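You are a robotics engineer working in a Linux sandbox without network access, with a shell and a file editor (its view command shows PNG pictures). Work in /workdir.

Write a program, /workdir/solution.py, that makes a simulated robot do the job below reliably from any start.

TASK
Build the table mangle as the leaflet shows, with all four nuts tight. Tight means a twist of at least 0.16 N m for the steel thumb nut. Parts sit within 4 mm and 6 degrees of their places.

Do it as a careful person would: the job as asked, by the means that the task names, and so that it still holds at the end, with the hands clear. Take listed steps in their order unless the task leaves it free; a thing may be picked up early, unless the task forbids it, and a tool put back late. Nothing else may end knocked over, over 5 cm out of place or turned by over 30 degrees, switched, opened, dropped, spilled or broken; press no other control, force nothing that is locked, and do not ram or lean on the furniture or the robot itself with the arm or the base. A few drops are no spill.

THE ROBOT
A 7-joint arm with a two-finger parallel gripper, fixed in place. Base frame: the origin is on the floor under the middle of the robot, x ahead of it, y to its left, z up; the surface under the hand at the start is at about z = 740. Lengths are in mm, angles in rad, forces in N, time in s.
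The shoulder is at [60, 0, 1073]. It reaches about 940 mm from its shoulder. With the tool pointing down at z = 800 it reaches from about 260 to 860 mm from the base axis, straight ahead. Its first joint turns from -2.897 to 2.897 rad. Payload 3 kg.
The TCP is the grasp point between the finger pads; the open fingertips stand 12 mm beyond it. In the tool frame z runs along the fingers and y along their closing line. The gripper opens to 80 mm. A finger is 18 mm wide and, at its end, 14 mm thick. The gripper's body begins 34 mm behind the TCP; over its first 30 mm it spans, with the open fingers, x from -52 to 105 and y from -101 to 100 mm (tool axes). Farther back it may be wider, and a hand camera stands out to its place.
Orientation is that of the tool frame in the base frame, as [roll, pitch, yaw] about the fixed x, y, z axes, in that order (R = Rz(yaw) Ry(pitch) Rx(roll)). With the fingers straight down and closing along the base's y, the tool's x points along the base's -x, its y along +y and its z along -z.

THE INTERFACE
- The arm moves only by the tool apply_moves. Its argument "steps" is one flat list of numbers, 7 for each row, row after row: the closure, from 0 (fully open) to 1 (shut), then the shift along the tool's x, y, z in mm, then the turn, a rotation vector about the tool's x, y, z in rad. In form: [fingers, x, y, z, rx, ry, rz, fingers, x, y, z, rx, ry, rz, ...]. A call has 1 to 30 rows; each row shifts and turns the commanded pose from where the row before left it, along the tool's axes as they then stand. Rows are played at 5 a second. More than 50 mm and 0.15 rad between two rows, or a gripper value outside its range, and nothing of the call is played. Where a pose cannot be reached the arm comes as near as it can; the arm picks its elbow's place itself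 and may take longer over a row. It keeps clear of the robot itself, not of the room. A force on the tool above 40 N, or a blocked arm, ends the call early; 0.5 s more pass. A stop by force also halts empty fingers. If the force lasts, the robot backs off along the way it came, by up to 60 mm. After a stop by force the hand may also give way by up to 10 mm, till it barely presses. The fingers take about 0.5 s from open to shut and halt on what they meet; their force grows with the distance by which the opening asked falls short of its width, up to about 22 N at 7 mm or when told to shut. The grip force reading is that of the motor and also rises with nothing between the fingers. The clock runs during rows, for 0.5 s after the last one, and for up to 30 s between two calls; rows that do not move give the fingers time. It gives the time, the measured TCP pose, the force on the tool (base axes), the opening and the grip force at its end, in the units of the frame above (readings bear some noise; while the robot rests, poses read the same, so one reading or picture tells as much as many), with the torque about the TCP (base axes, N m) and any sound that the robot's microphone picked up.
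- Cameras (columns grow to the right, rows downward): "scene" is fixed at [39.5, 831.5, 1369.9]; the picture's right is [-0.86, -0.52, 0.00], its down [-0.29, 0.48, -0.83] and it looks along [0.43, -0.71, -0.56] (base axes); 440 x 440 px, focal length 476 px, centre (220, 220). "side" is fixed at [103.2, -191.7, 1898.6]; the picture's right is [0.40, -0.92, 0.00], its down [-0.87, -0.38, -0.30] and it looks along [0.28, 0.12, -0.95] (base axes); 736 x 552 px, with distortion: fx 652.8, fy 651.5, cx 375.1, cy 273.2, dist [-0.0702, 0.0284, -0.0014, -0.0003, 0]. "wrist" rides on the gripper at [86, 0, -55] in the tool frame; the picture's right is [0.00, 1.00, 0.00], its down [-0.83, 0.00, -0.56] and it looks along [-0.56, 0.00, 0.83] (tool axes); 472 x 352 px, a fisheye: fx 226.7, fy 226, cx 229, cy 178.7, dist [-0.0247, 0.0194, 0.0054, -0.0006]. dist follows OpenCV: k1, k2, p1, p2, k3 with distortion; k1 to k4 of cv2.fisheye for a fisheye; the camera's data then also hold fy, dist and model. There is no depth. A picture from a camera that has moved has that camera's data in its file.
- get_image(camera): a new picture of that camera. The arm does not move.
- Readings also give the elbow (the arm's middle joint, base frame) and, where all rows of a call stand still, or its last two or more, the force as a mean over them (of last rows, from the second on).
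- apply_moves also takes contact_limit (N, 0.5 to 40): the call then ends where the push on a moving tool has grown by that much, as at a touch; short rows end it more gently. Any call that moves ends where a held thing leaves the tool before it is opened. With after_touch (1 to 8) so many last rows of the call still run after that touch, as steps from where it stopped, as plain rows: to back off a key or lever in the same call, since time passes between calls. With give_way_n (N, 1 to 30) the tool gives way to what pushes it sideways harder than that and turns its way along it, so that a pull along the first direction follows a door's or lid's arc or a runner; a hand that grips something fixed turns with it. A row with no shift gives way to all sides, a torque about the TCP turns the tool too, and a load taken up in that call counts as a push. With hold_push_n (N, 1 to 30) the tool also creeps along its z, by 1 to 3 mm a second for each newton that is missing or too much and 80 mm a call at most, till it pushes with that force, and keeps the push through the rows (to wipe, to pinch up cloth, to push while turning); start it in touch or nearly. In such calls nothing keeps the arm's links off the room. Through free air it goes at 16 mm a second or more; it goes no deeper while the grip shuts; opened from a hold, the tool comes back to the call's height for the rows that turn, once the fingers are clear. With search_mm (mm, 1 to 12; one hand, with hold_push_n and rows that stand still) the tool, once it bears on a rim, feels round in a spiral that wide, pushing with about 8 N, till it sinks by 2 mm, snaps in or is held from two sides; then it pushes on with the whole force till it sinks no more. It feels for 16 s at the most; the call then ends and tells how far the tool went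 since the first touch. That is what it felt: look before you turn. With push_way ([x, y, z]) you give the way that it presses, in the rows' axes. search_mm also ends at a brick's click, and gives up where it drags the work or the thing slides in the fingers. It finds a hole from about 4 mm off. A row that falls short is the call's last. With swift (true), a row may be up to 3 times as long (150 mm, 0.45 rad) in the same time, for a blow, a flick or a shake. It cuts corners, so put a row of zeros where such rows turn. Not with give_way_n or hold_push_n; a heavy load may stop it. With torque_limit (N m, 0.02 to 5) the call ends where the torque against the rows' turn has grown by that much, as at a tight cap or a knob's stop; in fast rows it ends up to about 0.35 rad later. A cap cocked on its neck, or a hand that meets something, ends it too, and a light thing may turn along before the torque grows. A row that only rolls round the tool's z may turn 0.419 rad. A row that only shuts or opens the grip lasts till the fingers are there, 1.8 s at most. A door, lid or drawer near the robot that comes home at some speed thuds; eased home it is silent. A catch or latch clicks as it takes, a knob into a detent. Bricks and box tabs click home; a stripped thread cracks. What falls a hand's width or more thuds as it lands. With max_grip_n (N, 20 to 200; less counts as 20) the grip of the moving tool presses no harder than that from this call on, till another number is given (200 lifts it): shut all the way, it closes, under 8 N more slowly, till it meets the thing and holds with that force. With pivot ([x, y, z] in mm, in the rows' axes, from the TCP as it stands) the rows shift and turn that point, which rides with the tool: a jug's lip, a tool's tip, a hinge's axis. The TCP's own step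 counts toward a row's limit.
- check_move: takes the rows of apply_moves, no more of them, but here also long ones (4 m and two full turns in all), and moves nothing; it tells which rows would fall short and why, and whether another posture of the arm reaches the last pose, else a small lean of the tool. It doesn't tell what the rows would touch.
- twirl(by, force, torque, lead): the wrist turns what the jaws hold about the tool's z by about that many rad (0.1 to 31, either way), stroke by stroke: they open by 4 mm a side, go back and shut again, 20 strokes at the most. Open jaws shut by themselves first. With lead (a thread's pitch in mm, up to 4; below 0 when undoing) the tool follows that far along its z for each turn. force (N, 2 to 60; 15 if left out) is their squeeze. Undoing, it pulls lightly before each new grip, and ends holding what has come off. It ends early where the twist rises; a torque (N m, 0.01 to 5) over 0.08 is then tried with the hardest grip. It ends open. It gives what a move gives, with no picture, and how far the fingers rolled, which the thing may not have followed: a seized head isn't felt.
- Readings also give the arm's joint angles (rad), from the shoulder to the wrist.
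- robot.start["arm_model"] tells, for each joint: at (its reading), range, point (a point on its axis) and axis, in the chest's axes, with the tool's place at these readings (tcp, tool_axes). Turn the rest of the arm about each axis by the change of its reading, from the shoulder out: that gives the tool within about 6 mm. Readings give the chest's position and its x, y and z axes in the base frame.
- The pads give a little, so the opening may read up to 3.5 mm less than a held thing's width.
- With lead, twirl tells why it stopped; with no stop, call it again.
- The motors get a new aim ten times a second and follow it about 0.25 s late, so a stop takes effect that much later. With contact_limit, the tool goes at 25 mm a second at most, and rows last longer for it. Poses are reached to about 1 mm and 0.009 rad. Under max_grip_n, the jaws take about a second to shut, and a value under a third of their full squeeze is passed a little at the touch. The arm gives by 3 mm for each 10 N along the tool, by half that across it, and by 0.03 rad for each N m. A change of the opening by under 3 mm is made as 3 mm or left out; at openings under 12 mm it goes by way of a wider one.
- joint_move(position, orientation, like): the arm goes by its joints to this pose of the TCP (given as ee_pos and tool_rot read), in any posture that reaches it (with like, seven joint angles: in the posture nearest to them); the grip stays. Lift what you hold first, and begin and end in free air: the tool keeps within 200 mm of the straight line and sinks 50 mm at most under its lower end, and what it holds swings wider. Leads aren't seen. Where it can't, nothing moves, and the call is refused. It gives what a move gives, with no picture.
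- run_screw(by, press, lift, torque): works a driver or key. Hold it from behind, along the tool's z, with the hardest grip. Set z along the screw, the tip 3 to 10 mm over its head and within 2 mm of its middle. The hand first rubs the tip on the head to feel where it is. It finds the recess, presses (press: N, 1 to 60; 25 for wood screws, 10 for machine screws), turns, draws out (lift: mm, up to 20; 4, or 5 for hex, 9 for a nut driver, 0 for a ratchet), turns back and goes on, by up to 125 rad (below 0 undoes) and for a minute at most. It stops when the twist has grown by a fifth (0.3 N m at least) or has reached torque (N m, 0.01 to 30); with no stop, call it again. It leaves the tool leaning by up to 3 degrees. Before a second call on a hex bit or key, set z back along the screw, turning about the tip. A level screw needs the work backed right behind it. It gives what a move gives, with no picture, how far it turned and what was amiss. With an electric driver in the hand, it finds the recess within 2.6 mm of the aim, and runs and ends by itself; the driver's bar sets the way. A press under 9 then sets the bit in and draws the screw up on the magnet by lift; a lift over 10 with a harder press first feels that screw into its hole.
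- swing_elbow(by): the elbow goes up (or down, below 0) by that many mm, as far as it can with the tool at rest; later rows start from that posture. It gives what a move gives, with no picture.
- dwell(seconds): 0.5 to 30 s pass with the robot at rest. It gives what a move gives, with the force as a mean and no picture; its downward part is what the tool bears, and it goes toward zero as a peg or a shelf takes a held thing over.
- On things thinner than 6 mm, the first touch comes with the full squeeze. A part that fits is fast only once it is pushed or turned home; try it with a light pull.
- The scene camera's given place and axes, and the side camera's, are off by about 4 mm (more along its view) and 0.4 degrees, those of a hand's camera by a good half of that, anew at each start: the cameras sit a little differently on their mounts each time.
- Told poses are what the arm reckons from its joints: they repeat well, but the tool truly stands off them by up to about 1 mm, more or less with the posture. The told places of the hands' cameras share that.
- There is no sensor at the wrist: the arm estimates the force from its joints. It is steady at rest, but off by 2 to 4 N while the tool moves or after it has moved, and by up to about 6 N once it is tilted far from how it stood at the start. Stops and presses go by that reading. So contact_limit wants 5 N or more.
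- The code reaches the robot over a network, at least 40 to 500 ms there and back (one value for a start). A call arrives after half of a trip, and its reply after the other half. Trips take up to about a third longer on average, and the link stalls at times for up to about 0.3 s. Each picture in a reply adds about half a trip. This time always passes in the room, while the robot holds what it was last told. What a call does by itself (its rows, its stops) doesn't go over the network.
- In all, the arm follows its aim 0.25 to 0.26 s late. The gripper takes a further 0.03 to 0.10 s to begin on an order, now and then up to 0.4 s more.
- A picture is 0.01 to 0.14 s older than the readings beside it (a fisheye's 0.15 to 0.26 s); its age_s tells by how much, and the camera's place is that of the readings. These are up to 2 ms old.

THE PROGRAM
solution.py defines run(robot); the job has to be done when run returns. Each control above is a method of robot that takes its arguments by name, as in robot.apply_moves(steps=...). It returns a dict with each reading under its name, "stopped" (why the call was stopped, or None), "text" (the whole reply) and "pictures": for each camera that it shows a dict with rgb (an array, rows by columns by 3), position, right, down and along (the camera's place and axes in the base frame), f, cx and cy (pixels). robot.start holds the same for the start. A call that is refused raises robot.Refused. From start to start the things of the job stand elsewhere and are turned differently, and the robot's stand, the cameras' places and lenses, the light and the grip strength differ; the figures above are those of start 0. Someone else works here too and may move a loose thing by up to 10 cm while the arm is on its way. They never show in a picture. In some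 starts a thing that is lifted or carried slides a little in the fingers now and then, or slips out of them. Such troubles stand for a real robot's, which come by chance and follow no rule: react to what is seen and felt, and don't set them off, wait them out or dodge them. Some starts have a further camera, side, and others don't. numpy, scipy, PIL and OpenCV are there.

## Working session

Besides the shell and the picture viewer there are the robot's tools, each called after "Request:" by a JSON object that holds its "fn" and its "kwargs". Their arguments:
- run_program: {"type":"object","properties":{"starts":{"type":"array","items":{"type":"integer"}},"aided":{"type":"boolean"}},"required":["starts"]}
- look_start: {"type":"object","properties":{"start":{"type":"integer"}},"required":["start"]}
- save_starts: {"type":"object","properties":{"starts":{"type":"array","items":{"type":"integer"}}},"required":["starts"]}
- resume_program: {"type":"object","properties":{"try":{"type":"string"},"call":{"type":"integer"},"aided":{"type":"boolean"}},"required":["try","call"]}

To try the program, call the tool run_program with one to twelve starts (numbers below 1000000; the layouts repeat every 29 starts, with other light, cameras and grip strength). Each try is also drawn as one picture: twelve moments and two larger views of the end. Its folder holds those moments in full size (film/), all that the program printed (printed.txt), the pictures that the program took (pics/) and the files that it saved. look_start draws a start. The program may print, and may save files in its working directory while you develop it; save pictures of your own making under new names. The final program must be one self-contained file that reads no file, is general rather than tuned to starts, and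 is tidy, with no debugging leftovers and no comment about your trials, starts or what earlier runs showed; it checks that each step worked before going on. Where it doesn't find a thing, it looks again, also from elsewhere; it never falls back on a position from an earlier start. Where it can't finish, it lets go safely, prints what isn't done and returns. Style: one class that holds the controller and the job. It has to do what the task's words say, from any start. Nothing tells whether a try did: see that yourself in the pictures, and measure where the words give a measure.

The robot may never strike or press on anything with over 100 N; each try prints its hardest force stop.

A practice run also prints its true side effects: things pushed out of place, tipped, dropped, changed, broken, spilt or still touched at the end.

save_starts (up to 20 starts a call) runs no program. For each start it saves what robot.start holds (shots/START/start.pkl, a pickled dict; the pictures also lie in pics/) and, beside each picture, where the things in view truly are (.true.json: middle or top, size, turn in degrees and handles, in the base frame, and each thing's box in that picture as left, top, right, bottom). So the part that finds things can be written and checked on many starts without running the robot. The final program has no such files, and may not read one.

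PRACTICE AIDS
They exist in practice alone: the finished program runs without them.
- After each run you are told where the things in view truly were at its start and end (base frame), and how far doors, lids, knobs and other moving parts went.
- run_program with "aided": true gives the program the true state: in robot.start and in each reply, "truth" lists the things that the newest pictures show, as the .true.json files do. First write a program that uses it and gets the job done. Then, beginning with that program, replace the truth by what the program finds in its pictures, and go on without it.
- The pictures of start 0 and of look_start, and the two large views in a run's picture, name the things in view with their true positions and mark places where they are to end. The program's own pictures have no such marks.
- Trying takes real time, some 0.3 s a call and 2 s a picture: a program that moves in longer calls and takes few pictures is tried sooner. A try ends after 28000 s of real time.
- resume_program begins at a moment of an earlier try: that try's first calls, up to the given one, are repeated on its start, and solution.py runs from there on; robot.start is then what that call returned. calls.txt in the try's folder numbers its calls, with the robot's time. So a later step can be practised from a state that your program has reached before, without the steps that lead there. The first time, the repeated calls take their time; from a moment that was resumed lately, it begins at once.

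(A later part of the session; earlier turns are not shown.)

```bash
cd /workdir; cat dev/src/c_vision.py dev/src/d_detect.py
```

```text
# ---------------------------------------------------------------- pictures

def camera_pose(picture):
    u, _, vt = np.linalg.svd(np.array([picture["right"], picture["down"], picture["along"]], float).T)
    return pose(picture["position"], u @ vt)


def make_view(picture, hand=None):
    """A picture with its camera. `told` is the camera's pose as told, `pose` the best knowledge of it."""
    told = camera_pose(picture)
    return Record(rgb=cv2.GaussianBlur(picture["rgb"].astype(np.float32), (0, 0), 0.6), told=told, pose=told, hand=hand,
                  focal=np.array([picture["f"], picture.get("fy", picture["f"])]), fisheye=picture.get("model") == "fisheye",
                  centre=np.array([picture["cx"], picture["cy"]]), dist=np.array(picture.get("dist", [0] * 4), float))


def project(view, points, camera=None):
    """Pixels of points; those outside the lens's field land far outside the picture."""
    q = moved(inv(view.pose if camera is None else camera), points)
    off = np.hypot(q[..., 0], q[..., 1]) + 1e-9
    angle = np.arctan2(off, q[..., 2])
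    if view.fisheye:
        radius = angle * np.polyval([*view.dist[::-1], 1], np.minimum(angle, 1.3) ** 2)
    else:
        radius = np.tan(np.minimum(angle, 1.4))
    return q[..., :2] * (radius / off)[..., None] * view.focal + view.centre


def rays(view, pixels):
    m = (np.asarray(pixels, float) - view.centre) / view.focal
    radius = np.linalg.norm(m, axis=-1, keepdims=True) + 1e-9
    angle = radius if view.fisheye else np.arctan(radius)
    for _ in range(4 if view.fisheye else 0):
        angle = radius / np.polyval([*view.dist[::-1], 1], angle ** 2)
    return np.concatenate([m / radius * np.sin(angle), np.cos(angle)], -1) @ view.pose[:3, :3].T


def on_level(view, pixels, z):
    """Where the rays of pixels meet a level plane."""
    way, eye = rays(view, pixels), view.pose[:3, 3]
    return eye + way * ((z - eye[2]) / np.minimum(way[..., 2], -1e-3))[..., None]


def in_frame(view, pixels, border=3):
    ok = ((pixels > border) & (pixels < np.array(view.rgb.shape[1::-1]) - 1 - border)).all(-1)
    return ok & (np.linalg.norm((pixels - view.centre) / view.focal, axis=-1) < 1.0)


def sample(image, pixels):
    grid = np.asarray(pixels, np.float32)
    values = cv2.remap(image, grid.reshape(len(grid), -1, 2), None, cv2.INTER_LINEAR, borderMode=cv2.BORDER_REPLICATE)
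    return values.reshape(grid.shape[:-1] + image.shape[2:])


def visible_edges(shape, T, view, others):
    """The edge points of a shape at T that the view shows, in the shape's frame, with their normals in the picture."""
    rows, eye = shape.edges, moved(inv(T), view.pose[:3, 3])
    core, tangent, a, b, radius = rows[:, :3], rows[:, 3:6], rows[:, 6:9], rows[:, 9:12], rows[:, 14]
    distance = np.linalg.norm(eye - core, axis=1)
    to_eye = (eye - core) / distance[:, None]
    facing = np.c_[(a * to_eye).sum(1), (b * to_eye).sum(1)]
    flank = ~a.any(1)
    outline = flank | ((facing > 0).sum(1) == 1)
    out = unit(np.cross(tangent, to_eye))
    out *= np.where(flank | ((out * (a + b)).sum(1) > 0), 1, -1)[:, None]
    across = eye - core - ((eye - core) * tangent).sum(1, keepdims=True) * tangent
    graze = np.minimum(radius / (np.linalg.norm(across, axis=1) + 1e-9), 0.9)[:, None]
    points = core + radius[:, None] * (out * np.sqrt(1 - graze ** 2) + unit(across) * graze)
    face_width = np.where(facing > 0, facing * rows[:, 12:14] * (view.focal[0] / distance)[:, None], 99).min(1)
    weight = np.where(outline | (a == b).all(1), 1.0, 0.5) * np.where(face_width < 2.5, 0.3, 1)
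    world = moved(T, points)
    pixels = project(view, world)
    step = project(view, moved(T, points + 0.5 * tangent)) - pixels
    keep = np.flatnonzero((outline | (facing > 0).all(1) & (radius == 0)) & in_frame(view, pixels))
    keep = keep[~hidden(shape.solids, eye, points[keep] + 1.5 * to_eye[keep], -0.3)]
    cover = [s for s in (others, view.hand) if s is not None]
    if cover:
        keep = keep[~hidden(joined(cover), view.pose[:3, 3], moved(T, points[keep] + 3 * to_eye[keep]), 0.7)]
    weight *= np.minimum(np.linalg.norm(step, axis=1) * 2 / (view.focal[0] / distance), 1)
    return Record(view=view, points=points[keep], pixels=pixels[keep], weight=weight[keep], outline=outline[keep],
                  normal=unit(step[keep, ::-1] * (1, -1)))


def edge_profiles(seen, reach):
    """The contrast across each edge point, at half pixel steps from -reach to reach, between 0 and 1."""
    offsets = np.arange(-reach - 0.5, reach + 1, 0.5)
    line = seen.pixels[:, None] + offsets[:, None] * seen.normal[:, None]
    sideways = seen.normal[:, None, ::-1] * (1, -1)
    colour = sum(sample(seen.view.rgb, line + k * sideways) for k in (-1, 0, 1)) / 3
    contrast = np.linalg.norm(colour[:, 2:] - colour[:, :-2], axis=2) / (cv2.blur(colour.mean(2), (15, 1))[:, 1:-1] + 30)
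    return offsets[1:-1], contrast / (contrast + 0.08)


def nearest_edges(seen, reach):
    """For each edge point, the offset of the best edge near it and that edge's strength."""
    offsets, strength = edge_profiles(seen, np.ceil(reach))
    left, mid, right = strength[:, :-2], strength[:, 1:-1], strength[:, 2:]
    merit = np.where((mid >= left) & (mid > right), mid * np.exp(-0.5 * (offsets[1:-1] / reach) ** 2), 0)
    row, best = np.arange(len(mid)), merit.argmax(1)
    left, mid, right = left[row, best], mid[row, best], right[row, best]
    offset = offsets[1:-1][best] + 0.25 * (right - left) / np.maximum(2 * mid - left - right, 1e-6)
    found = merit[row, best] > 0
    return np.where(found, offset, 0), np.where(found, np.clip((mid - 0.25) / 0.35, 0, 1), 0)


def fit(shape, start, views, spread, axes=np.eye(3), others=None, search=0, mount=None):
    """Lays a shape's edges on those of the pictures.

    `spread` is how far the pose may be off: shifts along and turns about `axes`. With `search`, poses that lie up to
    that many pixels away are tried first. With `mount`, the cameras' common correction is fitted as well.
    Returns the pose, the share of its edges that were found, their number, and the correction."""
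    spread = np.r_[spread, np.zeros(6) if mount is None else (2.5, 2.5, 2.5, 0.005, 0.005, 0.005)]
    free = np.flatnonzero(spread)

    def state(values):
        step = np.zeros(12)
        step[free] = values * spread[free]
        T = pose(start[:3, 3] + axes @ step[:3], rot(axes @ step[3:6]) @ start[:3, :3])
        return T, None if mount is None else nudged(mount, step[6:])

    def offsets(values, sights):
        T, correction = state(values)
        cameras = [None if mount is None else s.view.told @ correction for s in sights]
        return np.concatenate([((project(s.view, moved(T, s.points), c) - s.pixels) * s.normal).sum(1)
                               for s, c in zip(sights, cameras)])

    def look(values):
        T, correction = state(values)
        for view in views if mount is not None else ():
            view.pose = view.told @ correction
        sights = [s for s in (visible_edges(shape, T, view, others) for view in views) if len(s.points)]
        if sum(len(s.points) for s in sights) < 10:
            return None, None, None
        slope = np.array([offsets(values + 0.01 * e, sights) for e in np.eye(len(free))]).T / 0.01
        return sights, slope, np.concatenate([s.weight for s in sights])

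    values, draws = np.zeros(len(free)), np.random.default_rng(0)
    lost = Record(pose=start, score=0.0, count=0, mount=mount)
    for width in (1.0, 0.35) if search else ():
        sights, slope, weight = look(values)
        if sights is None:
            return lost
        strength = np.concatenate([edge_profiles(s, search)[1] for s in sights])
        strength = cv2.GaussianBlur(np.pad(strength ** 2, ((0, 0), (2, 2))), (5, 1), 1.0)
        trials = np.r_[[0 * values], draws.normal(0, width, (400 * len(free), len(free)))]
        column = np.clip(np.rint(2 * (trials @ slope.T + search) + 2).astype(int), 0, strength.shape[1] - 1)
        merit = strength[np.arange(len(weight)), column] @ weight / weight.sum()
        values = values + trials[np.argmax(merit - 0.004 * ((values + trials) ** 2).sum(1))]
    for reach in (3.0, 2.0, 1.5, 1.5):
        sights, slope, weight = look(values)
        if sights is None:
            return lost
        offset, strength = np.concatenate([nearest_edges(s, reach) for s in sights], axis=1)
        step = np.zeros(len(free))
        for tolerance in (reach, reach / 2, reach / 3):
            trust = weight * strength / (1 + ((offset - slope @ step) / tolerance) ** 2) ** 2
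            step = np.linalg.solve(slope.T * trust @ slope + np.eye(len(free)), slope.T @ (trust * offset) - values)
        values = values + step
    agree = strength * np.exp(-0.5 * ((offset - slope @ step) / 0.8) ** 2)
    T, correction = state(values)
    for view in views if mount is not None else ():
        view.pose = view.told @ correction
    return Record(pose=T, score=agree @ weight / weight.sum(), count=weight.sum(), mount=correction)


# ---------------------------------------------------------------- finding things

REAL = 0.8  # the least merit of a part that counts as seen


def tints(rgb):
    """Red and blue against green, and the brightness, all as logarithms."""
    r, g, b = np.moveaxis(np.log(rgb + 6), -1, 0)
    return np.stack([r - g, b - g, g], -1)


def is_green(view):
    red, blue, _ = np.moveaxis(tints(view.rgb), -1, 0)
    return (red + blue < -0.42) & (red < -0.2) & (blue < -0.08)


def search_patch(views, masks, size, lay, seeds):
    """Finds a rectangle that the masks show. It is laid by `lay` at an (x, y, heading) near one of the seeds."""
    grid = np.array(list(itertools.product(np.linspace(-1, 1, 9), repeat=2)))
    inner, border = grid * (np.array(size) / 2 - 8), grid[np.abs(grid).max(1) == 1] * (np.array(size) / 2 + 12)
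    points = moved(lay, np.pad(np.r_[inner, border], ((0, 0), (0, 1))))
    sign = np.r_[np.full(len(inner), 1 / len(inner)), np.full(len(border), -0.7 / len(border))]
    draws = np.random.default_rng(0)
    for width in (40, 20, 10, 5, 2):
        world = points @ np.swapaxes(rot(np.outer(seeds[:, 2], Z)), 1, 2) + (seeds * (1, 1, 0))[:, None]
        pixels = [project(view, world) for view in views]
        merit = sum(sample(mask.astype(np.float32), p) * in_frame(view, p) for view, mask, p in zip(views, masks, pixels)) @ sign
        best = seeds[np.argsort(-merit)[:12]]
        seeds = np.r_[best, np.repeat(best, 40, 0) + draws.normal(0, width, (40 * len(best), 3)) * (1, 1, 0.005)]
    return pose((*best[0, :2], TABLE), rot(Z * best[0, 2])), merit.max()


def find_base(views):
    """Roughly where the green base stands, its pegs toward the robot, or None."""
    masks, draws = [is_green(view) for view in views], np.random.default_rng(0)
    points = np.concatenate([on_level(view, np.argwhere(mask)[:, ::-1], TABLE + PLATE) for view, mask in zip(views, masks)])
    points = points[np.abs(np.linalg.norm((points - SHOULDER)[:, :2], axis=1) - 550) < 350]
    if len(points) < 100:
        return None
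    seeds = np.c_[draws.choice(points, 2000)[:, :2], draws.uniform(0, np.pi, 2000)]
    T, merit = search_patch(views, masks, (124, 300), pose((0, 0, TABLE + PLATE)), seeds)
    T = T @ HALF_TURNS[int(T[:3, 0] @ (T[:3, 3] - SHOULDER) < 0)]
    return T @ pose((14, 0, 0)) if merit > 0.4 else None


def find_leaflet(views, base):
    """The pose of the leaflet, which stands behind the base, or None."""
    draws = np.random.default_rng(0)
    points = moved(base, draws.uniform((80, -400, 0), (400, 400, 0), (1500, 3)))
    seeds = np.c_[points[:, :2], heading(base) + draws.uniform(-0.6, 0.6, 1500)]
    lay = pose((0, 0, TABLE), LEAFLET_LEAN) @ pose((LEAFLET[0] / 2, 0, 0))
    T, _ = search_patch(views, [view.colours["paper"] for view in views], LEAFLET, lay, seeds)
    result = fit(SHAPES["leaflet"], T, views, (10, 10, 0, 0, 0, 0.03), search=12)
    return result if result.score > 0.4 else None


def covered(view, solids, grow):
    """The pixels whose rays meet any of the solids."""
    height, width = view.rgb.shape[:2]
    eye, ways = view.pose[:3, 3], view.fan @ view.pose[:3, :3].T
    distance = np.linalg.norm(solids.centre - eye, axis=1)
    cone = np.arcsin(np.minimum((np.linalg.norm(solids.half, axis=1) + 2 * grow) / distance, 1))
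    mask = (ways @ unit(solids.centre - eye).T > np.where(cone < 1.5, np.cos(cone), -1)).any(2)
    mask[mask] = hidden(solids, eye, eye + 2000 * ways[mask], grow)
    return cv2.resize(mask.astype(np.uint8), (width, height), interpolation=cv2.INTER_NEAREST) > 0


def sort_colours(view, base):
    """Adds to the view a mask for each colour, judged against the table top round each pixel."""
    height, width = view.rgb.shape[:2]
    grid = np.stack(np.meshgrid(np.arange(width), np.arange(height)), -1)
    view.fan = rays(view, grid[::2, ::2] + 0.5) @ view.pose[:3, :3]
    view.open = in_frame(view, grid, 1) & (view.hand is None or ~covered(view, view.hand, 1.5))
    ground = moved(inv(base), on_level(view, grid, TABLE))
    tint = tints(view.rgb)
    greyish = view.open & (np.abs(tint[..., :2] - (-0.1, 0.02)) < (0.16, 0.17)).all(2) & (tint[..., 2] > 4)
    near = greyish & (np.abs(ground[..., :2]) < (230, 600)).all(2)
    usual = np.median(tint[near if near.sum() > 500 else view.open], 0)
    table = usual
    for size in (20, 8):
        like = (view.open & (np.abs(tint - table) < (0.06, 0.08, 0.45)).all(2)).astype(np.float32)[..., None]
        sums = cv2.GaussianBlur(np.concatenate([tint * like, like], 2)[::4, ::4], (0, 0), size / 2)
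        sums = cv2.resize(sums, (width, height))
        table = (sums[..., :3] + 0.02 * table) / (sums[..., 3:] + 0.02)
    red, blue, light = np.moveaxis(tint - table, -1, 0)
    warm = red - blue
    view.colours = {name: mask & view.open for name, mask in {
        "table": (np.abs(red) < 0.07) & (np.abs(blue) < 0.1) & (light > -0.6) & (light < 0.2),
        "red": (red > 0.45) & (blue > -0.45),
        "blue": (blue - red > 0.4) & (blue > 0.15),
        "green": (red + blue < -0.35) & (red < -0.17) & (blue < -0.08),
        "yellow": (blue < -0.34) & (red > 0.08) & (red < 0.62),
        "black": (light < -0.72) & (red > -0.13) & (red < 0.3) & (np.abs(blue) < 0.25),
        "cream": (warm > 0.15) & (blue > -0.45) & (red > 0.02) & (red < 0.3) & (light > -0.55),
        "paper": (red > 0.02) & (red < 0.3) & (blue > -0.3) & (light > 0.1),
    }.items()}
    view.colours["wood"] = view.colours["yellow"] | view.colours["cream"]
    view.colours["steel"] = view.open & ~np.any([view.colours[c] for c in ("table", "red", "blue", "green", "yellow")], 0)
    top = cv2.morphologyEx(view.colours["table"].astype(np.uint8), cv2.MORPH_OPEN, np.ones((9, 9)))
    if top.any():
        cv2.fillConvexPoly(top, cv2.convexHull(cv2.findNonZero(top)), 1)
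    view.over_table, view.shades = (top > 0) | (np.abs(ground[..., :2]) < (130, 200)).all(2), {}
    return view


def solids_of(things):
    return joined([solids_at(SHAPES[thing.kind].solids, thing.pose) for thing in things])


def evidence(view, colour, known):
    """+1 where the view shows the colour and no known thing accounts for it, -1 where it shows open ground, else 0."""
    shown, blank = view.colours[colour], ~view.open
    for thing in known:
        key = thing.kind, thing.pose.tobytes()
        if key not in view.shades:
            view.shades[key] = covered(view, solids_of([thing]), 6 if thing.kind == "leaflet" else 2)
        alike = thing.kind in ("leaflet", "crank roller") or thing.kind != "base" and colour in (
            SHAPES[thing.kind].colour, "steel", "cream", "black", "wood", "yellow")
        blank = blank | view.shades[key] & (alike | ~shown)
    return np.where(blank, 0, np.where(shown, 1, -1)).astype(np.float32)


def outline_match(shape, poses, views, images, margin=3.0):
    """For each pose: how well its outline bounds the evidence, from -2 to 1, and how many whole views that rests on."""
    total, sighted = np.zeros((2, len(poses)))
    body = shape.body @ np.swapaxes(poses[:, :3, :3], 1, 2) + poses[:, None, :3, 3]
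    for view, image in zip(views, images):
        which = np.flatnonzero(np.linalg.norm((project(view, poses[:, :3, 3]) - view.centre) / view.focal, axis=1) < 1.15)
        if not len(which):
            continue
        corners = body[which] - view.pose[:3, 3]
        sight = unit(corners.mean(1))
        right = unit(np.cross(view.pose[:3, 1], sight))
        flat = corners @ np.stack([right, np.cross(sight, right), sight], -1)
        outermost = np.argmax(flat[..., :2] / np.maximum(flat[..., 2:], 1) @ ring(12)[:, :2].T, axis=1)
        polygon = np.take_along_axis(corners, outermost[..., None], 1)
        side = np.roll(polygon, -1, 1) - polygon
        out = np.cross(side, sight[:, None])
        length = np.linalg.norm(out, axis=2)[..., None]
        points = (polygon + view.pose[:3, 3])[:, :, None] + side[:, :, None] * np.array([[0.17], [0.5], [0.83]])
        inner, outer = (project(view, points + depth * unit(out)[:, :, None]) for depth in (-margin, margin))
        inner, outer = (sample(image, p) * in_frame(view, p, 0) for p in (inner, outer))
        share = length / (3 * length.sum(1, keepdims=True) + 1e-9)
        total[which] += (share * (inner - np.maximum(outer, 0))).sum((1, 2))
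        sighted[which] += (share * np.abs(inner)).sum((1, 2))
    return total / (sighted + 0.15), sighted


def laid(rest, steps):
    """A resting pose shifted and turned by each of the steps."""
    poses = np.tile(rest, (len(steps), 1, 1))
    poses[:, :3, :3] = rot(steps[:, 3:] * Z) @ rot(steps[:, 3:] * (1, 1, 0)) @ rest[:3, :3]
    poses[:, :3, 3] += steps[:, :3]
    return poses


def ranked(shape, rest, steps, views, images, coarseness):
    """The steps in the order of how well they lay the shape on the evidence."""
    match, sighted = outline_match(shape, laid(rest, steps), views, images, 3 + coarseness * 0.55 * (shape.half[1] - 3))
    return steps[np.argsort(-match * (1 - 0.5 / (1 + sighted)))]


def guess_pose(shape, rest, views, images, spot, tumbled):
    """The pose near a spot whose outline best bounds the evidence. A tumbled part may lie higher up and aslant."""
    draws, (length, width, _) = np.random.default_rng(0), shape.half
    spread = np.array([0.2 * length + 2, 0.3 * width + 2, 8 * tumbled, 0.3 * tumbled, 0.3 * tumbled, 0.6 * width / length])
    steps = np.tile(spot + (0, 0, 12 * tumbled, 0, 0, 0), (600 if tumbled else 160, 1))
    steps[::2, 5] = draws.uniform(0, 2 * np.pi, len(steps) // 2)
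    for coarseness in np.geomspace(1.2, 0.15, 9 if tumbled else 6):
        noise = draws.normal(0, coarseness, steps.shape) * spread
        noise[:, :3] = np.einsum("nij,nj->ni", rot(steps[:, 3:] * Z), noise[:, :3])
        best = ranked(shape, rest, np.r_[steps[::10], steps + noise], views, images, min(coarseness, 1))[:8]
        steps = np.repeat(best, 30 if tumbled else 10, 0)
    return laid(rest, best)[0]


def likely_spots(shape, views, images):
    """Distinct places on the table, with headings, where the evidence suggests the shape; the likeliest first."""
    draws, seeds = np.random.default_rng(0), []
    for view, image in zip(views, images):
        fresh = cv2.erode(((image > 0) & view.over_table).astype(np.uint8), np.ones((2, 2)))
        _, labels, stats, _ = cv2.connectedComponentsWithStats(fresh)
        for label in np.flatnonzero(stats[1:, cv2.CC_STAT_AREA] >= 8) + 1:
            points = on_level(view, draws.choice(np.argwhere(labels == label), 100)[:, ::-1], shape.rests[0][2, 3])
            distance = np.median(np.linalg.norm(points - view.pose[:3, 3], axis=1))
            area = stats[label, cv2.CC_STAT_AREA] * (distance / view.focal[0]) ** 2
            if distance < 650 and area > 0.4 * shape.half[0] * shape.half[1]:
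                x, y = np.linalg.eigh(np.cov(points[:, :2].T))[1][:, 1]
                turns = np.arctan2(y, x) + draws.normal(0, 1, 100) * np.resize((0.1, 2), 100)
                slide = draws.uniform(-1, 1, 100) * (shape.half[0] - shape.half[1]) * np.resize((0.2, 0.8, 0.8), 100)
                points = np.where(np.resize((True, False, False), (100, 1)), points.mean(0), points)
                seeds += list(np.c_[points[:, :2] + slide[:, None] * np.c_[np.cos(turns), np.sin(turns)], np.zeros((100, 3)), turns])
    spots = ranked(shape, shape.rests[0], draws.permutation(seeds)[:4000], views, images, 1) if seeds else []
    while len(spots):
        yield spots[0]
        spots = spots[np.linalg.norm(spots[:, :2] - spots[0, :2], axis=1) > 0.4 * shape.half[0] + 12]


def best_views(shape, T, views, others, count=4):
    """The views that show most of a shape, and show it largest."""
    worth = [visible_edges(shape, T, view, others).weight.sum() / np.linalg.norm(view.pose[:3, 3] - T[:3, 3]) for view in views]
    return [views[i] for i in np.argsort(worth)[::-1][:count] if worth[i] > 0]


def refine(kind, T, views, known, tumbled=False):
    """Fits a loose part's edges near T. The result's merit is near 1 for a real part and lower for a false one."""
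    shape, others = SHAPES[kind], solids_of(known)
    lean = 0.06 if tumbled else 0.01 * (shape.form == "roller")
    spread = (3, 3, 2 if lean else 0.5, lean, lean, 2.5 / shape.half[0])
    result = fit(shape, T, best_views(shape, T, views, others), spread, others=others, search=5)
    match = outline_match(shape, result.pose[None], views, [evidence(view, shape.colour, known) for view in views])[0][0]
    core = moved(result.pose, np.r_[[0 * Z], 0.6 * shape.hull])
    buried = inside(solids_of([thing for thing in known if thing.kind != "drip pan"]), core).any()
    result.merit = result.score * result.count / (result.count + 15) + 0.5 * match - buried
    result.tumbled = tumbled
    return result


def identify(kind, spot, views, known, images, tumbled):
    """The best fit of a part near a spot among the ways it may lie, or None. A tie goes to the upright one."""
    shape, fits = SHAPES[kind], []
    for rest in shape.rests:
        T = guess_pose(shape, rest, views, images, spot, tumbled)
        two_ways = kind == "crank roller" or not shape.either_way_up and abs(rest[2, 1]) > 0.9
        if outline_match(shape, T[None], views, images)[0][0] > 0.3:
            fits += [refine(kind, pose(T[:3, 3], rot(Z * turn) @ T[:3, :3]), views, known, tumbled)
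                     for turn in (0, np.pi)[:1 + two_ways]]
    return max(fits, key=lambda result: result.merit + 0.08 * (result.pose[2, 2] > 0.9), default=None)


def find_part(kind, views, known, tumbled=False):
    """The likeliest part of this kind that the views show besides the known things, the base first among them, or None."""
    images = [evidence(view, SHAPES[kind].colour, known) for view in views]
    best, base = Record(merit=REAL, pose=None), solids_of(known[:1])
    spots = (spot for spot in likely_spots(SHAPES[kind], views, images)
             if tumbled or not inside(base, np.array([[*spot[:2], TABLE + PLATE / 2]]))[0])
    for spot in itertools.islice(spots, 8):
        result = identify(kind, spot, views, known, images, tumbled)
        if result is not None and result.merit > best.merit:
            best = result
        if best.merit > REAL + 0.25:
            break
    return None if best.pose is None else best
```

```bash
cd /workdir; cat dev/src/e_arm.py dev/src/f_grips.py
```

```text
# ---------------------------------------------------------------- the arm's reach

SHOULDER = np.array([60.0, 0.0, 1073.0])
UPPER_ARM, FOREARM, FOREARM_KINK = 326.6, 392.8, 12.1 * DEG
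WRIST_BACK, WRIST_SIDE = 207.0, 88.0
STRETCH, ROLL = (218.0, 714.0), (-3.60, 2.03)
FOREARM_SOLIDS = bundle([box((-380, 50), (-55, 55), (-55, 55)), box((-200, 40), (55, 125), (-42, 42))])


def posture(poses):
    """For tool poses: the distance from shoulder to wrist, about where the last joint stands, and the forearm's poses.

    The more the tool is in line with the forearm, the less sure is the side on which the wrist will stand, so the
    forearm is given as expected and swung either way."""
    poses = np.asarray(poses).reshape(-1, 4, 4)
    along, back = poses[:, :3, 2], poses[:, :3, 3] - WRIST_BACK * poses[:, :3, 2] - SHOULDER
    outward = unit(back * (1, 1, 0))

    def square(v, axis=along):
        return v - (v * axis).sum(1, keepdims=True) * axis

    side = unit(square(outward))
    for _ in range(3):
        wrist = back - WRIST_SIDE * side
        stretch = np.linalg.norm(wrist, axis=1)
        bend = np.arccos(np.clip((FOREARM ** 2 + stretch ** 2 - UPPER_ARM ** 2) / (2 * FOREARM * stretch), -1, 1))
        slope = (np.arcsin(wrist[:, 2] / stretch) - bend - FOREARM_KINK)[:, None]
        forearm = unit(wrist * (1, 1, 0)) * np.cos(slope) + Z * np.sin(slope)
        side = unit(square(forearm) * np.sign((forearm * side).sum(1, keepdims=True)) + 0.2 * square(outward))
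    roll = np.arctan2((side * poses[:, :3, 1]).sum(1), -(side * poses[:, :3, 0]).sum(1))
    doubt = 0.22 / np.maximum(np.linalg.norm(square(forearm), axis=1, keepdims=True), 0.16)
    frames = np.tile(np.eye(4), (3, len(poses), 1, 1))
    for frame, swing in zip(frames, (0, doubt, -doubt)):
        swung = side * np.cos(swing) + np.cross(along, side) * np.sin(swing)
        left = unit(square(np.cross(swung, along), forearm))
        frame[:, :3] = np.stack([forearm, left, np.cross(forearm, left), back - WRIST_SIDE * swung + SHOULDER], -1)
    return stretch, wrap(roll - np.mean(ROLL)) + np.mean(ROLL), frames.reshape(-1, 4, 4)


def spare_reach(poses):
    """How far, roughly in mm, each pose lies inside the arm's reach; below 0 it is out of reach."""
    stretch, roll, _ = posture(poses)
    return np.min([stretch - STRETCH[0], STRETCH[1] - stretch, 200 * (roll - ROLL[0]), 200 * (ROLL[1] - roll)], axis=0)


def headroom(solids, poses):
    """For each pose, the height of the solids' lowest point over the table."""
    up = poses[:, 2, :3]
    depth = np.abs(np.einsum("pj,sjk->psk", up, solids.R) * solids.half)
    depth = np.where(solids.round, np.hypot(depth[..., 0], depth[..., 1]), depth[..., 0] + depth[..., 1]) + depth[..., 2]
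    return np.min(up @ solids.centre.T - depth, 1) + poses[:, 2, 3] - TABLE


def room_at(poses, mover, obstacles):
    """For each tool pose, the least room that the mover and the forearm have."""
    forearm = posture(poses)[2]
    arm = np.minimum(clearance(FOREARM_SOLIDS, forearm, obstacles), headroom(FOREARM_SOLIDS, forearm))
    return np.minimum(clearance(mover, poses, obstacles), arm.reshape(3, -1).min(0))


def to_polar(T):
    """Bearing and radius from the shoulder, height, the tool's spin from the bearing, and its lean."""
    x, y, _ = T[:3, 3] - SHOULDER
    bearing = np.arctan2(y, x)
    lean = unit(np.cross(-Z, T[:3, 2])) * np.arccos(np.clip(-T[2, 2], -1, 1))
    middle = np.pi - posture(T)[1][0]
    spin = wrap(heading(rot(-lean) @ T[:3, :3]) - bearing - middle) + middle
    return np.r_[bearing, np.hypot(x, y), T[2, 3], spin, (rot(-Z * bearing) @ lean)[:2]]


def from_polar(values):
    values = np.atleast_2d(values)
    bearing, radius, z, spin = values.T[:4]
    poses = np.tile(np.eye(4), (len(values), 1, 1))
    poses[:, :3, :3] = rot(np.outer(bearing, Z)) @ rot(np.c_[values[:, 4:], 0 * z]) @ pointing_down(spin[:, None])
    poses[:, :3, 3] = np.c_[SHOULDER[0] + radius * np.cos(bearing), radius * np.sin(bearing), z]
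    return poses


def line(start, goal, stride, turn=0.12):
    """Evenly spaced poses from just after the start to the goal."""
    distance, angle = gap_between(start, goal)
    count = int(max(1, np.ceil(distance / stride), np.ceil(angle / turn)))
    return [between(start, goal, share) for share in np.arange(1, count + 1) / count]


def cheapest_path(cost, lengths, start, goal):
    """The cheapest way between two cells of a grid of costs whose cells have these lengths, or None."""
    index = np.arange(cost.size).reshape(cost.shape)
    froms, tos, weights = [], [], []
    for step in itertools.product((0, 1), (-1, 0, 1), (-1, 0, 1)):
        here = tuple(slice(max(0, -d), n - max(0, d)) for d, n in zip(step, cost.shape))
        there = tuple(slice(max(0, d), n - max(0, -d)) for d, n in zip(step, cost.shape))
        weight = (cost[here] + cost[there]) * (np.linalg.norm(np.multiply(step, lengths)) + 1e-6)
        open_ = np.isfinite(weight)
        froms.append(index[here][open_])
        tos.append(index[there][open_])
        weights.append(weight[open_])
    graph = csr_matrix((np.concatenate(weights), (np.concatenate(froms), np.concatenate(tos))), (cost.size,) * 2)
    before = csgraph.dijkstra(graph, indices=index[start], return_predecessors=True)[1]
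    path = [index[goal]]
    while path[-1] != index[start]:
        if before[path[-1]] < 0:
            return None
        path.append(before[path[-1]])
    return path[::-1]


def plan_route(start, goal, mover, obstacles, laden):
    """Poses that take the tool round the obstacles. A laden hand stays low, so that a slip would do little harm."""
    a, b = to_polar(start), to_polar(goal)
    b[0] = a[0] + wrap(b[0] - a[0])
    change = b - a
    across = np.hypot(change[0] * max(a[1], b[1]), change[1])
    count = int(max(across / 25, abs(change[2]) / 25, abs(change[3]) / 0.13, np.linalg.norm(change[4:]) / 0.1)) + 1
    rises, swerves = np.arange(-16, 22) * 15.0, np.arange(-4, 5) * 25.0
    ends = (0, 16, 4), (count, 16, 4)
    share = np.linspace(0, 1, count + 1)[:, None]
    for turning in (share, np.minimum(2 * share, 1), np.maximum(2 * share - 1, 0)):
        grid = np.zeros((count + 1, len(rises), len(swerves), 6))
        grid += np.c_[a[:3] + share * change[:3], a[3:] + turning * change[3:]][:, None, None]
        grid[..., 2] += rises[:, None]
        grid[..., 1] += swerves
        cells = grid.reshape(-1, 6)
        poses = from_polar(cells)
        spare = spare_reach(poses)
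        room = np.full(len(poses), -1.0)
        lowest = headroom(mover, poses)
        usable = (spare >= min(0, *spare_reach([start, goal])) - 0.1) & (lowest > -3) & (cells[:, 2] < max(1080, a[2], b[2]) + 1)
        room[usable] = room_at(poses[usable], mover, obstacles)
        cost = (1 + 0.4 * (30 - room) + 0.5 * np.maximum(0, (30 if laden else 60) - lowest) + 0.2 * np.maximum(0, 15 - spare)
                + np.maximum(lowest, 0) / (40 if laden else 600)).reshape(grid.shape[:3])
        room, usable = room.reshape(cost.shape), usable.reshape(cost.shape)
        allowed = usable & (room >= 12)
        for i, level, middle in ends:
            allowed[i, level:, middle] |= usable[i, level:, middle] & (room[i, level:, middle] >= room[i, level, middle] - 0.5)
        path = cheapest_path(np.where(allowed, cost, np.inf), (max(across / count, 10), 15, 25), *ends)
        if path is not None:
            points = cells[path]
            points[1:-1] = (points[:-2] + 2 * points[1:-1] + points[2:]) / 4
            return list(from_polar(points[1:]))
    return None


def paced(start, poses, stride, turn=0.14):
    """The way through the poses, cut into rows of about the given stride and turn."""
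    fine = [start]
    for T in poses:
        fine += line(fine[-1], T, stride / 4, turn / 4)
    rows = [start]
    for T, following in zip(fine[1:], fine[2:]):
        distance, angle = gap_between(rows[-1], following)
        if distance > stride or angle > turn:
            rows.append(T)
    return rows[1:] + [fine[-1]]


def vantages(point, distance, obstacles, spin=np.pi):
    """Tool poses from which the hand's camera has the point in mid view; steep looks with a spin near this one first."""
    x, y, _ = point - SHOULDER
    leans = np.array([(0, 0), (0, 15), (0, -15), (0, 30), (0, -30), (15, 0), (-15, 0)]) * DEG
    values = np.array([(np.arctan2(y, x), 0, 0, turn, *lean) for turn in np.arange(90, 361, 30) * DEG for lean in leans])
    poses = from_polar(values)
    sight = poses[:, :3, :3] @ unit((-0.42, 0, 1))
    poses[:, :3, 3] = point - distance * sight - poses[:, :3, :3] @ LENS[:3, 3]
    cost = np.arccos(-sight[:, 2]) + 0.4 * np.linalg.norm(values[:, 4:], axis=1) + 0.3 * np.abs(values[:, 3] - spin)
    good = (spare_reach(poses) > 15) & (room_at(poses, hand(80), obstacles) > 20) & (headroom(hand(80), poses) > 60)
    return [poses[i] for i in np.argsort(cost) if good[i]]


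# ---------------------------------------------------------------- grips

HOVER = 60.0  # the hand comes in straight along its fingers from this far
SKIM = 1.6  # the fingertips stay this far over what a part lies on
LEANS = (0, 15, -15, 27, -27, 37, -37, 46, -46, 60, -60)
TURNED_OVER = pose(R=rot(X * np.pi))
HALF_TURNS = [pose(), pose(R=rot(Z * np.pi))]


def backed(T, by):
    return T @ pose((0, 0, -by))


def righted(shape, T, up=Z):
    """The same part at the same place, its frame chosen as upright as its symmetry allows."""
    if shape.form == "roller":
        y = unit(np.cross(up, T[:3, 0]))
        return pose(T[:3, 3], np.c_[T[:3, 0], y, np.cross(T[:3, 0], y)])
    return T @ TURNED_OVER if shape.either_way_up and T[:3, 2] @ up < 0 else T


def building_grips(shape, T):
    """The grips with which a part lying at T can be built in."""
    if T[2, 2] < 0.97:
        return []
    turns = [(half, 0) for half in HALF_TURNS]
    if shape.form == "collar":
        turns = [(pose(R=rot(Z * angle)), 0) for angle in np.arange(0, 360, 15) * DEG]
    elif shape.form == "roller":
        turns = [(half @ pose(R=rot(X * roll * DEG)), abs(roll) / 8) for half in HALF_TURNS for roll in (0, -12, 12, -24, 24)]
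    elif shape.half[0] > 50:
        turns = [(half @ pose(X * along), along / 8) for half in HALF_TURNS for along in (0, 18, 36)]
    return [Record(tool=T @ turn @ pose(shape.grip, pointing_down(0)), width=2 * shape.half[1], cost=cost)
            for turn, cost in turns]


def closing_lines(shape, T):
    """The directions across which the fingers can take a part, with its widths there."""
    axes = T[:3, :3].T
    if shape.form == "roller":
        return [(rot(axes[0] * roll * DEG) @ axes[1], 2 * shape.half[1]) for roll in (0, -20, 20)]
    if shape.form == "collar":
        across = [axes.T @ out for out in ring(16)[:8]] if abs(axes[2, 2]) > 0.9 else [unit(np.cross(Z, axes[2]))]
        lines = [(way, 2 * shape.half[0]) for way in across] + [(axes[2], 2 * shape.half[2])]
    else:
        lines = [(way, 2 * half) for way, half in zip(axes, shape.half) if half < 39]
    return [(way, width) for way, width in lines if abs(way[2]) < 0.6]


def other_grips(shape, T):
    """Grips that only serve to move a part: leaning ones, off-centre ones, shallow ones and those by the ends."""
    hull = moved(T, shape.hull) - T[:3, 3]
    floor, grips = max(0, headroom(shape.solids, T[None])[0]) * (shape.form != "roller"), []
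    for (way, width), side in itertools.product(closing_lines(shape, T), SIDES):
        y = side * way
        x = unit(np.cross(Z, y))
        up, length = np.cross(y, x), np.abs(T[:3, :3].T @ x) @ shape.half
        top = 0 if shape.form == "roller" else np.max(hull @ up)
        for lean, along in itertools.product(LEANS, (0, 0.35, -0.35, 0.65, -0.65) if length > 30 else (0,)):
            tool = pose(T[:3, 3] + along * length * x + max(top - 14, 0) * up, np.c_[x, y, -up] @ rot(Y * lean * DEG))
            tips = headroom(fingers(round(width)), tool[None])[0]
            rises = [max(0, floor + SKIM - tips, SKIM - headroom(hand(80), tool[None])[0])]
            highest = T[2, 3] - TABLE + top * up[2] - 7 - tips
            if shape.form == "bar" and (abs(along) > 0.5 or width > 70) and highest > rises[0] + 4:
                rises.append(highest)
            cost = abs(lean) / 10 + abs(along) * length / 15 + 3 * (width > 70) + 8 * abs(y[2])
            grips += [Record(tool=shifted(tool, Z * rise), width=width, cost=cost + rise / 5)
                      for rise in rises if rise <= max(highest, 0) + 1e-6]
    return grips


def approach_room(tools, opening, obstacles):
    """For each tool pose, the least room and the least spare reach on the straight way in."""
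    poses = np.concatenate([backed(tools, by) for by in (2.5, 15, 30, 45, HOVER)])
    spare = spare_reach(poses).reshape(5, -1).min(0)
    return room_at(poses, hand(opening), obstacles).reshape(5, -1).min(0), spare


def usable_grips(grips, obstacles, least_room=2.5):
    """Those grips that the arm can get to, each with the opening to come in with; the best first."""
    usable = []
    for width in {grip.width for grip in grips}:
        left = [grip for grip in grips if grip.width == width]
        for gap in (7, 3.5):
            opening = round(min(width + 2 * gap, 80))
            room, spare = approach_room(np.array([grip.tool for grip in left]), opening, obstacles) if left else ([], [])
            for grip, r, s in zip(left, room, spare):
                if r >= least_room and s > 4:
                    roll = abs(posture(grip.tool)[1][0] + 0.4)
                    cost = grip.cost + 0.6 * max(0, 9 - r) + 0.15 * max(0, 20 - s) + 0.4 * roll + (gap < 5)
                    usable.append(Record(**{**vars(grip), "cost": cost}, opening=opening))
            left = [grip for grip, r, s in zip(left, room, spare) if r < 8 and s > 4]
    return sorted(usable, key=lambda grip: grip.cost)


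def turns_to_upright(shape, T):
    """How many quarter turns a part lying roughly like T is from upright."""
    up = righted(shape, T)[2, 2]
    return 0 if up > 0.75 else 1 if up > -0.75 else 2


def ways_to_lay(shape, in_hand):
    """Poses, above the origin, in which the hand can lay down a part that it holds; the best first.

    Each comes with its cost. A part that cannot be turned far enough is let go aslant, to tip the rest of the way."""
    way, options = in_hand[1, :3], []
    if shape.form == "roller":
        in_hand = righted(shape, in_hand, -Z)
        ups = [Z]
    else:
        ups = [sign * axis for axis in np.eye(3) for sign in SIDES if abs(axis @ way) < 0.3]
        if shape.form == "collar" and abs(way[2]) < 0.3:
            ups = [Z, -Z]
    for up, short in itertools.product(ups, (0, 9, -9, 18, -18)):
        y = unit(in_hand[1, :3] - (in_hand[1, :3] @ up) * up)
        R = rot(Y * short * DEG) @ np.array([np.cross(y, up), y, up])
        T = pose((0, 0, TABLE), R)
        tool = T @ inv(in_hand)
        rest = -headroom(shape.solids, T[None])[0]
        fall = max(0, SKIM - 0.5 - headroom(hand(40), tool[None])[0] - rest)
        lean = np.arccos(np.clip(-tool[2, 2], -1, 1)) / DEG
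        if fall < 7 and lean < 62 and (short == 0 or lean > 20):
            turns = turns_to_upright(shape, T)
            options.append(Record(pose=shifted(T, Z * (rest + fall)), turns=turns, cost=100 * turns + abs(short) / 3 + fall + lean / 10))
    return sorted(options, key=lambda option: option.cost)


def free_places(shape, lay, in_hand, opening, spots, outline, obstacles, later):
    """Poses at the spots, within an outline, where the hand can lay a part down and take it up again among `later` solids."""
    turned = np.array([pose(R=rot(Z * turn)) @ lay.pose for turn in np.arange(0, 360, 30) * DEG])
    overhang = (shape.hull @ np.swapaxes(turned[:, :2, :3], 1, 2) @ outline[:, :2].T).max(1) + outline[:, 2]
    for spot in spots:
        poses = pose((*spot, 0)) @ turned[(overhang + outline[:, :2] @ spot < 0).all(1)]
        poses = poses[clearance(shape.solids, poses, obstacles) >= 22 + 8 * (abs(lay.pose[2, 2]) < 0.995)]
        if len(poses):
            room, spare = approach_room(poses @ inv(in_hand), opening, obstacles)
            for i in np.argsort(np.abs(posture(poses @ inv(in_hand))[1] + 0.4)):
                rest = pose((*spot, 0), rot(Z * heading(poses[i]))) @ shape.rests[0]
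                if room[i] > 8 and spare[i] > 15 and usable_grips(building_grips(shape, rest), later, 8):
                    yield poses[i]


def seat_for(shape, seat, in_hand):
    """The part's pose on its seat, turned by its symmetry to suit the hand that holds it."""
    choices = [seat @ half for half in HALF_TURNS[:1 if shape is SHAPES["crank roller"] else 2]]
    if shape.form == "collar":
        choices = [seat @ half @ pose(R=rot(Z * heading(inv(in_hand))).T) for half in HALF_TURNS]
    return min(choices, key=lambda T: abs(posture(T @ inv(in_hand))[1][0] + 0.4))
```

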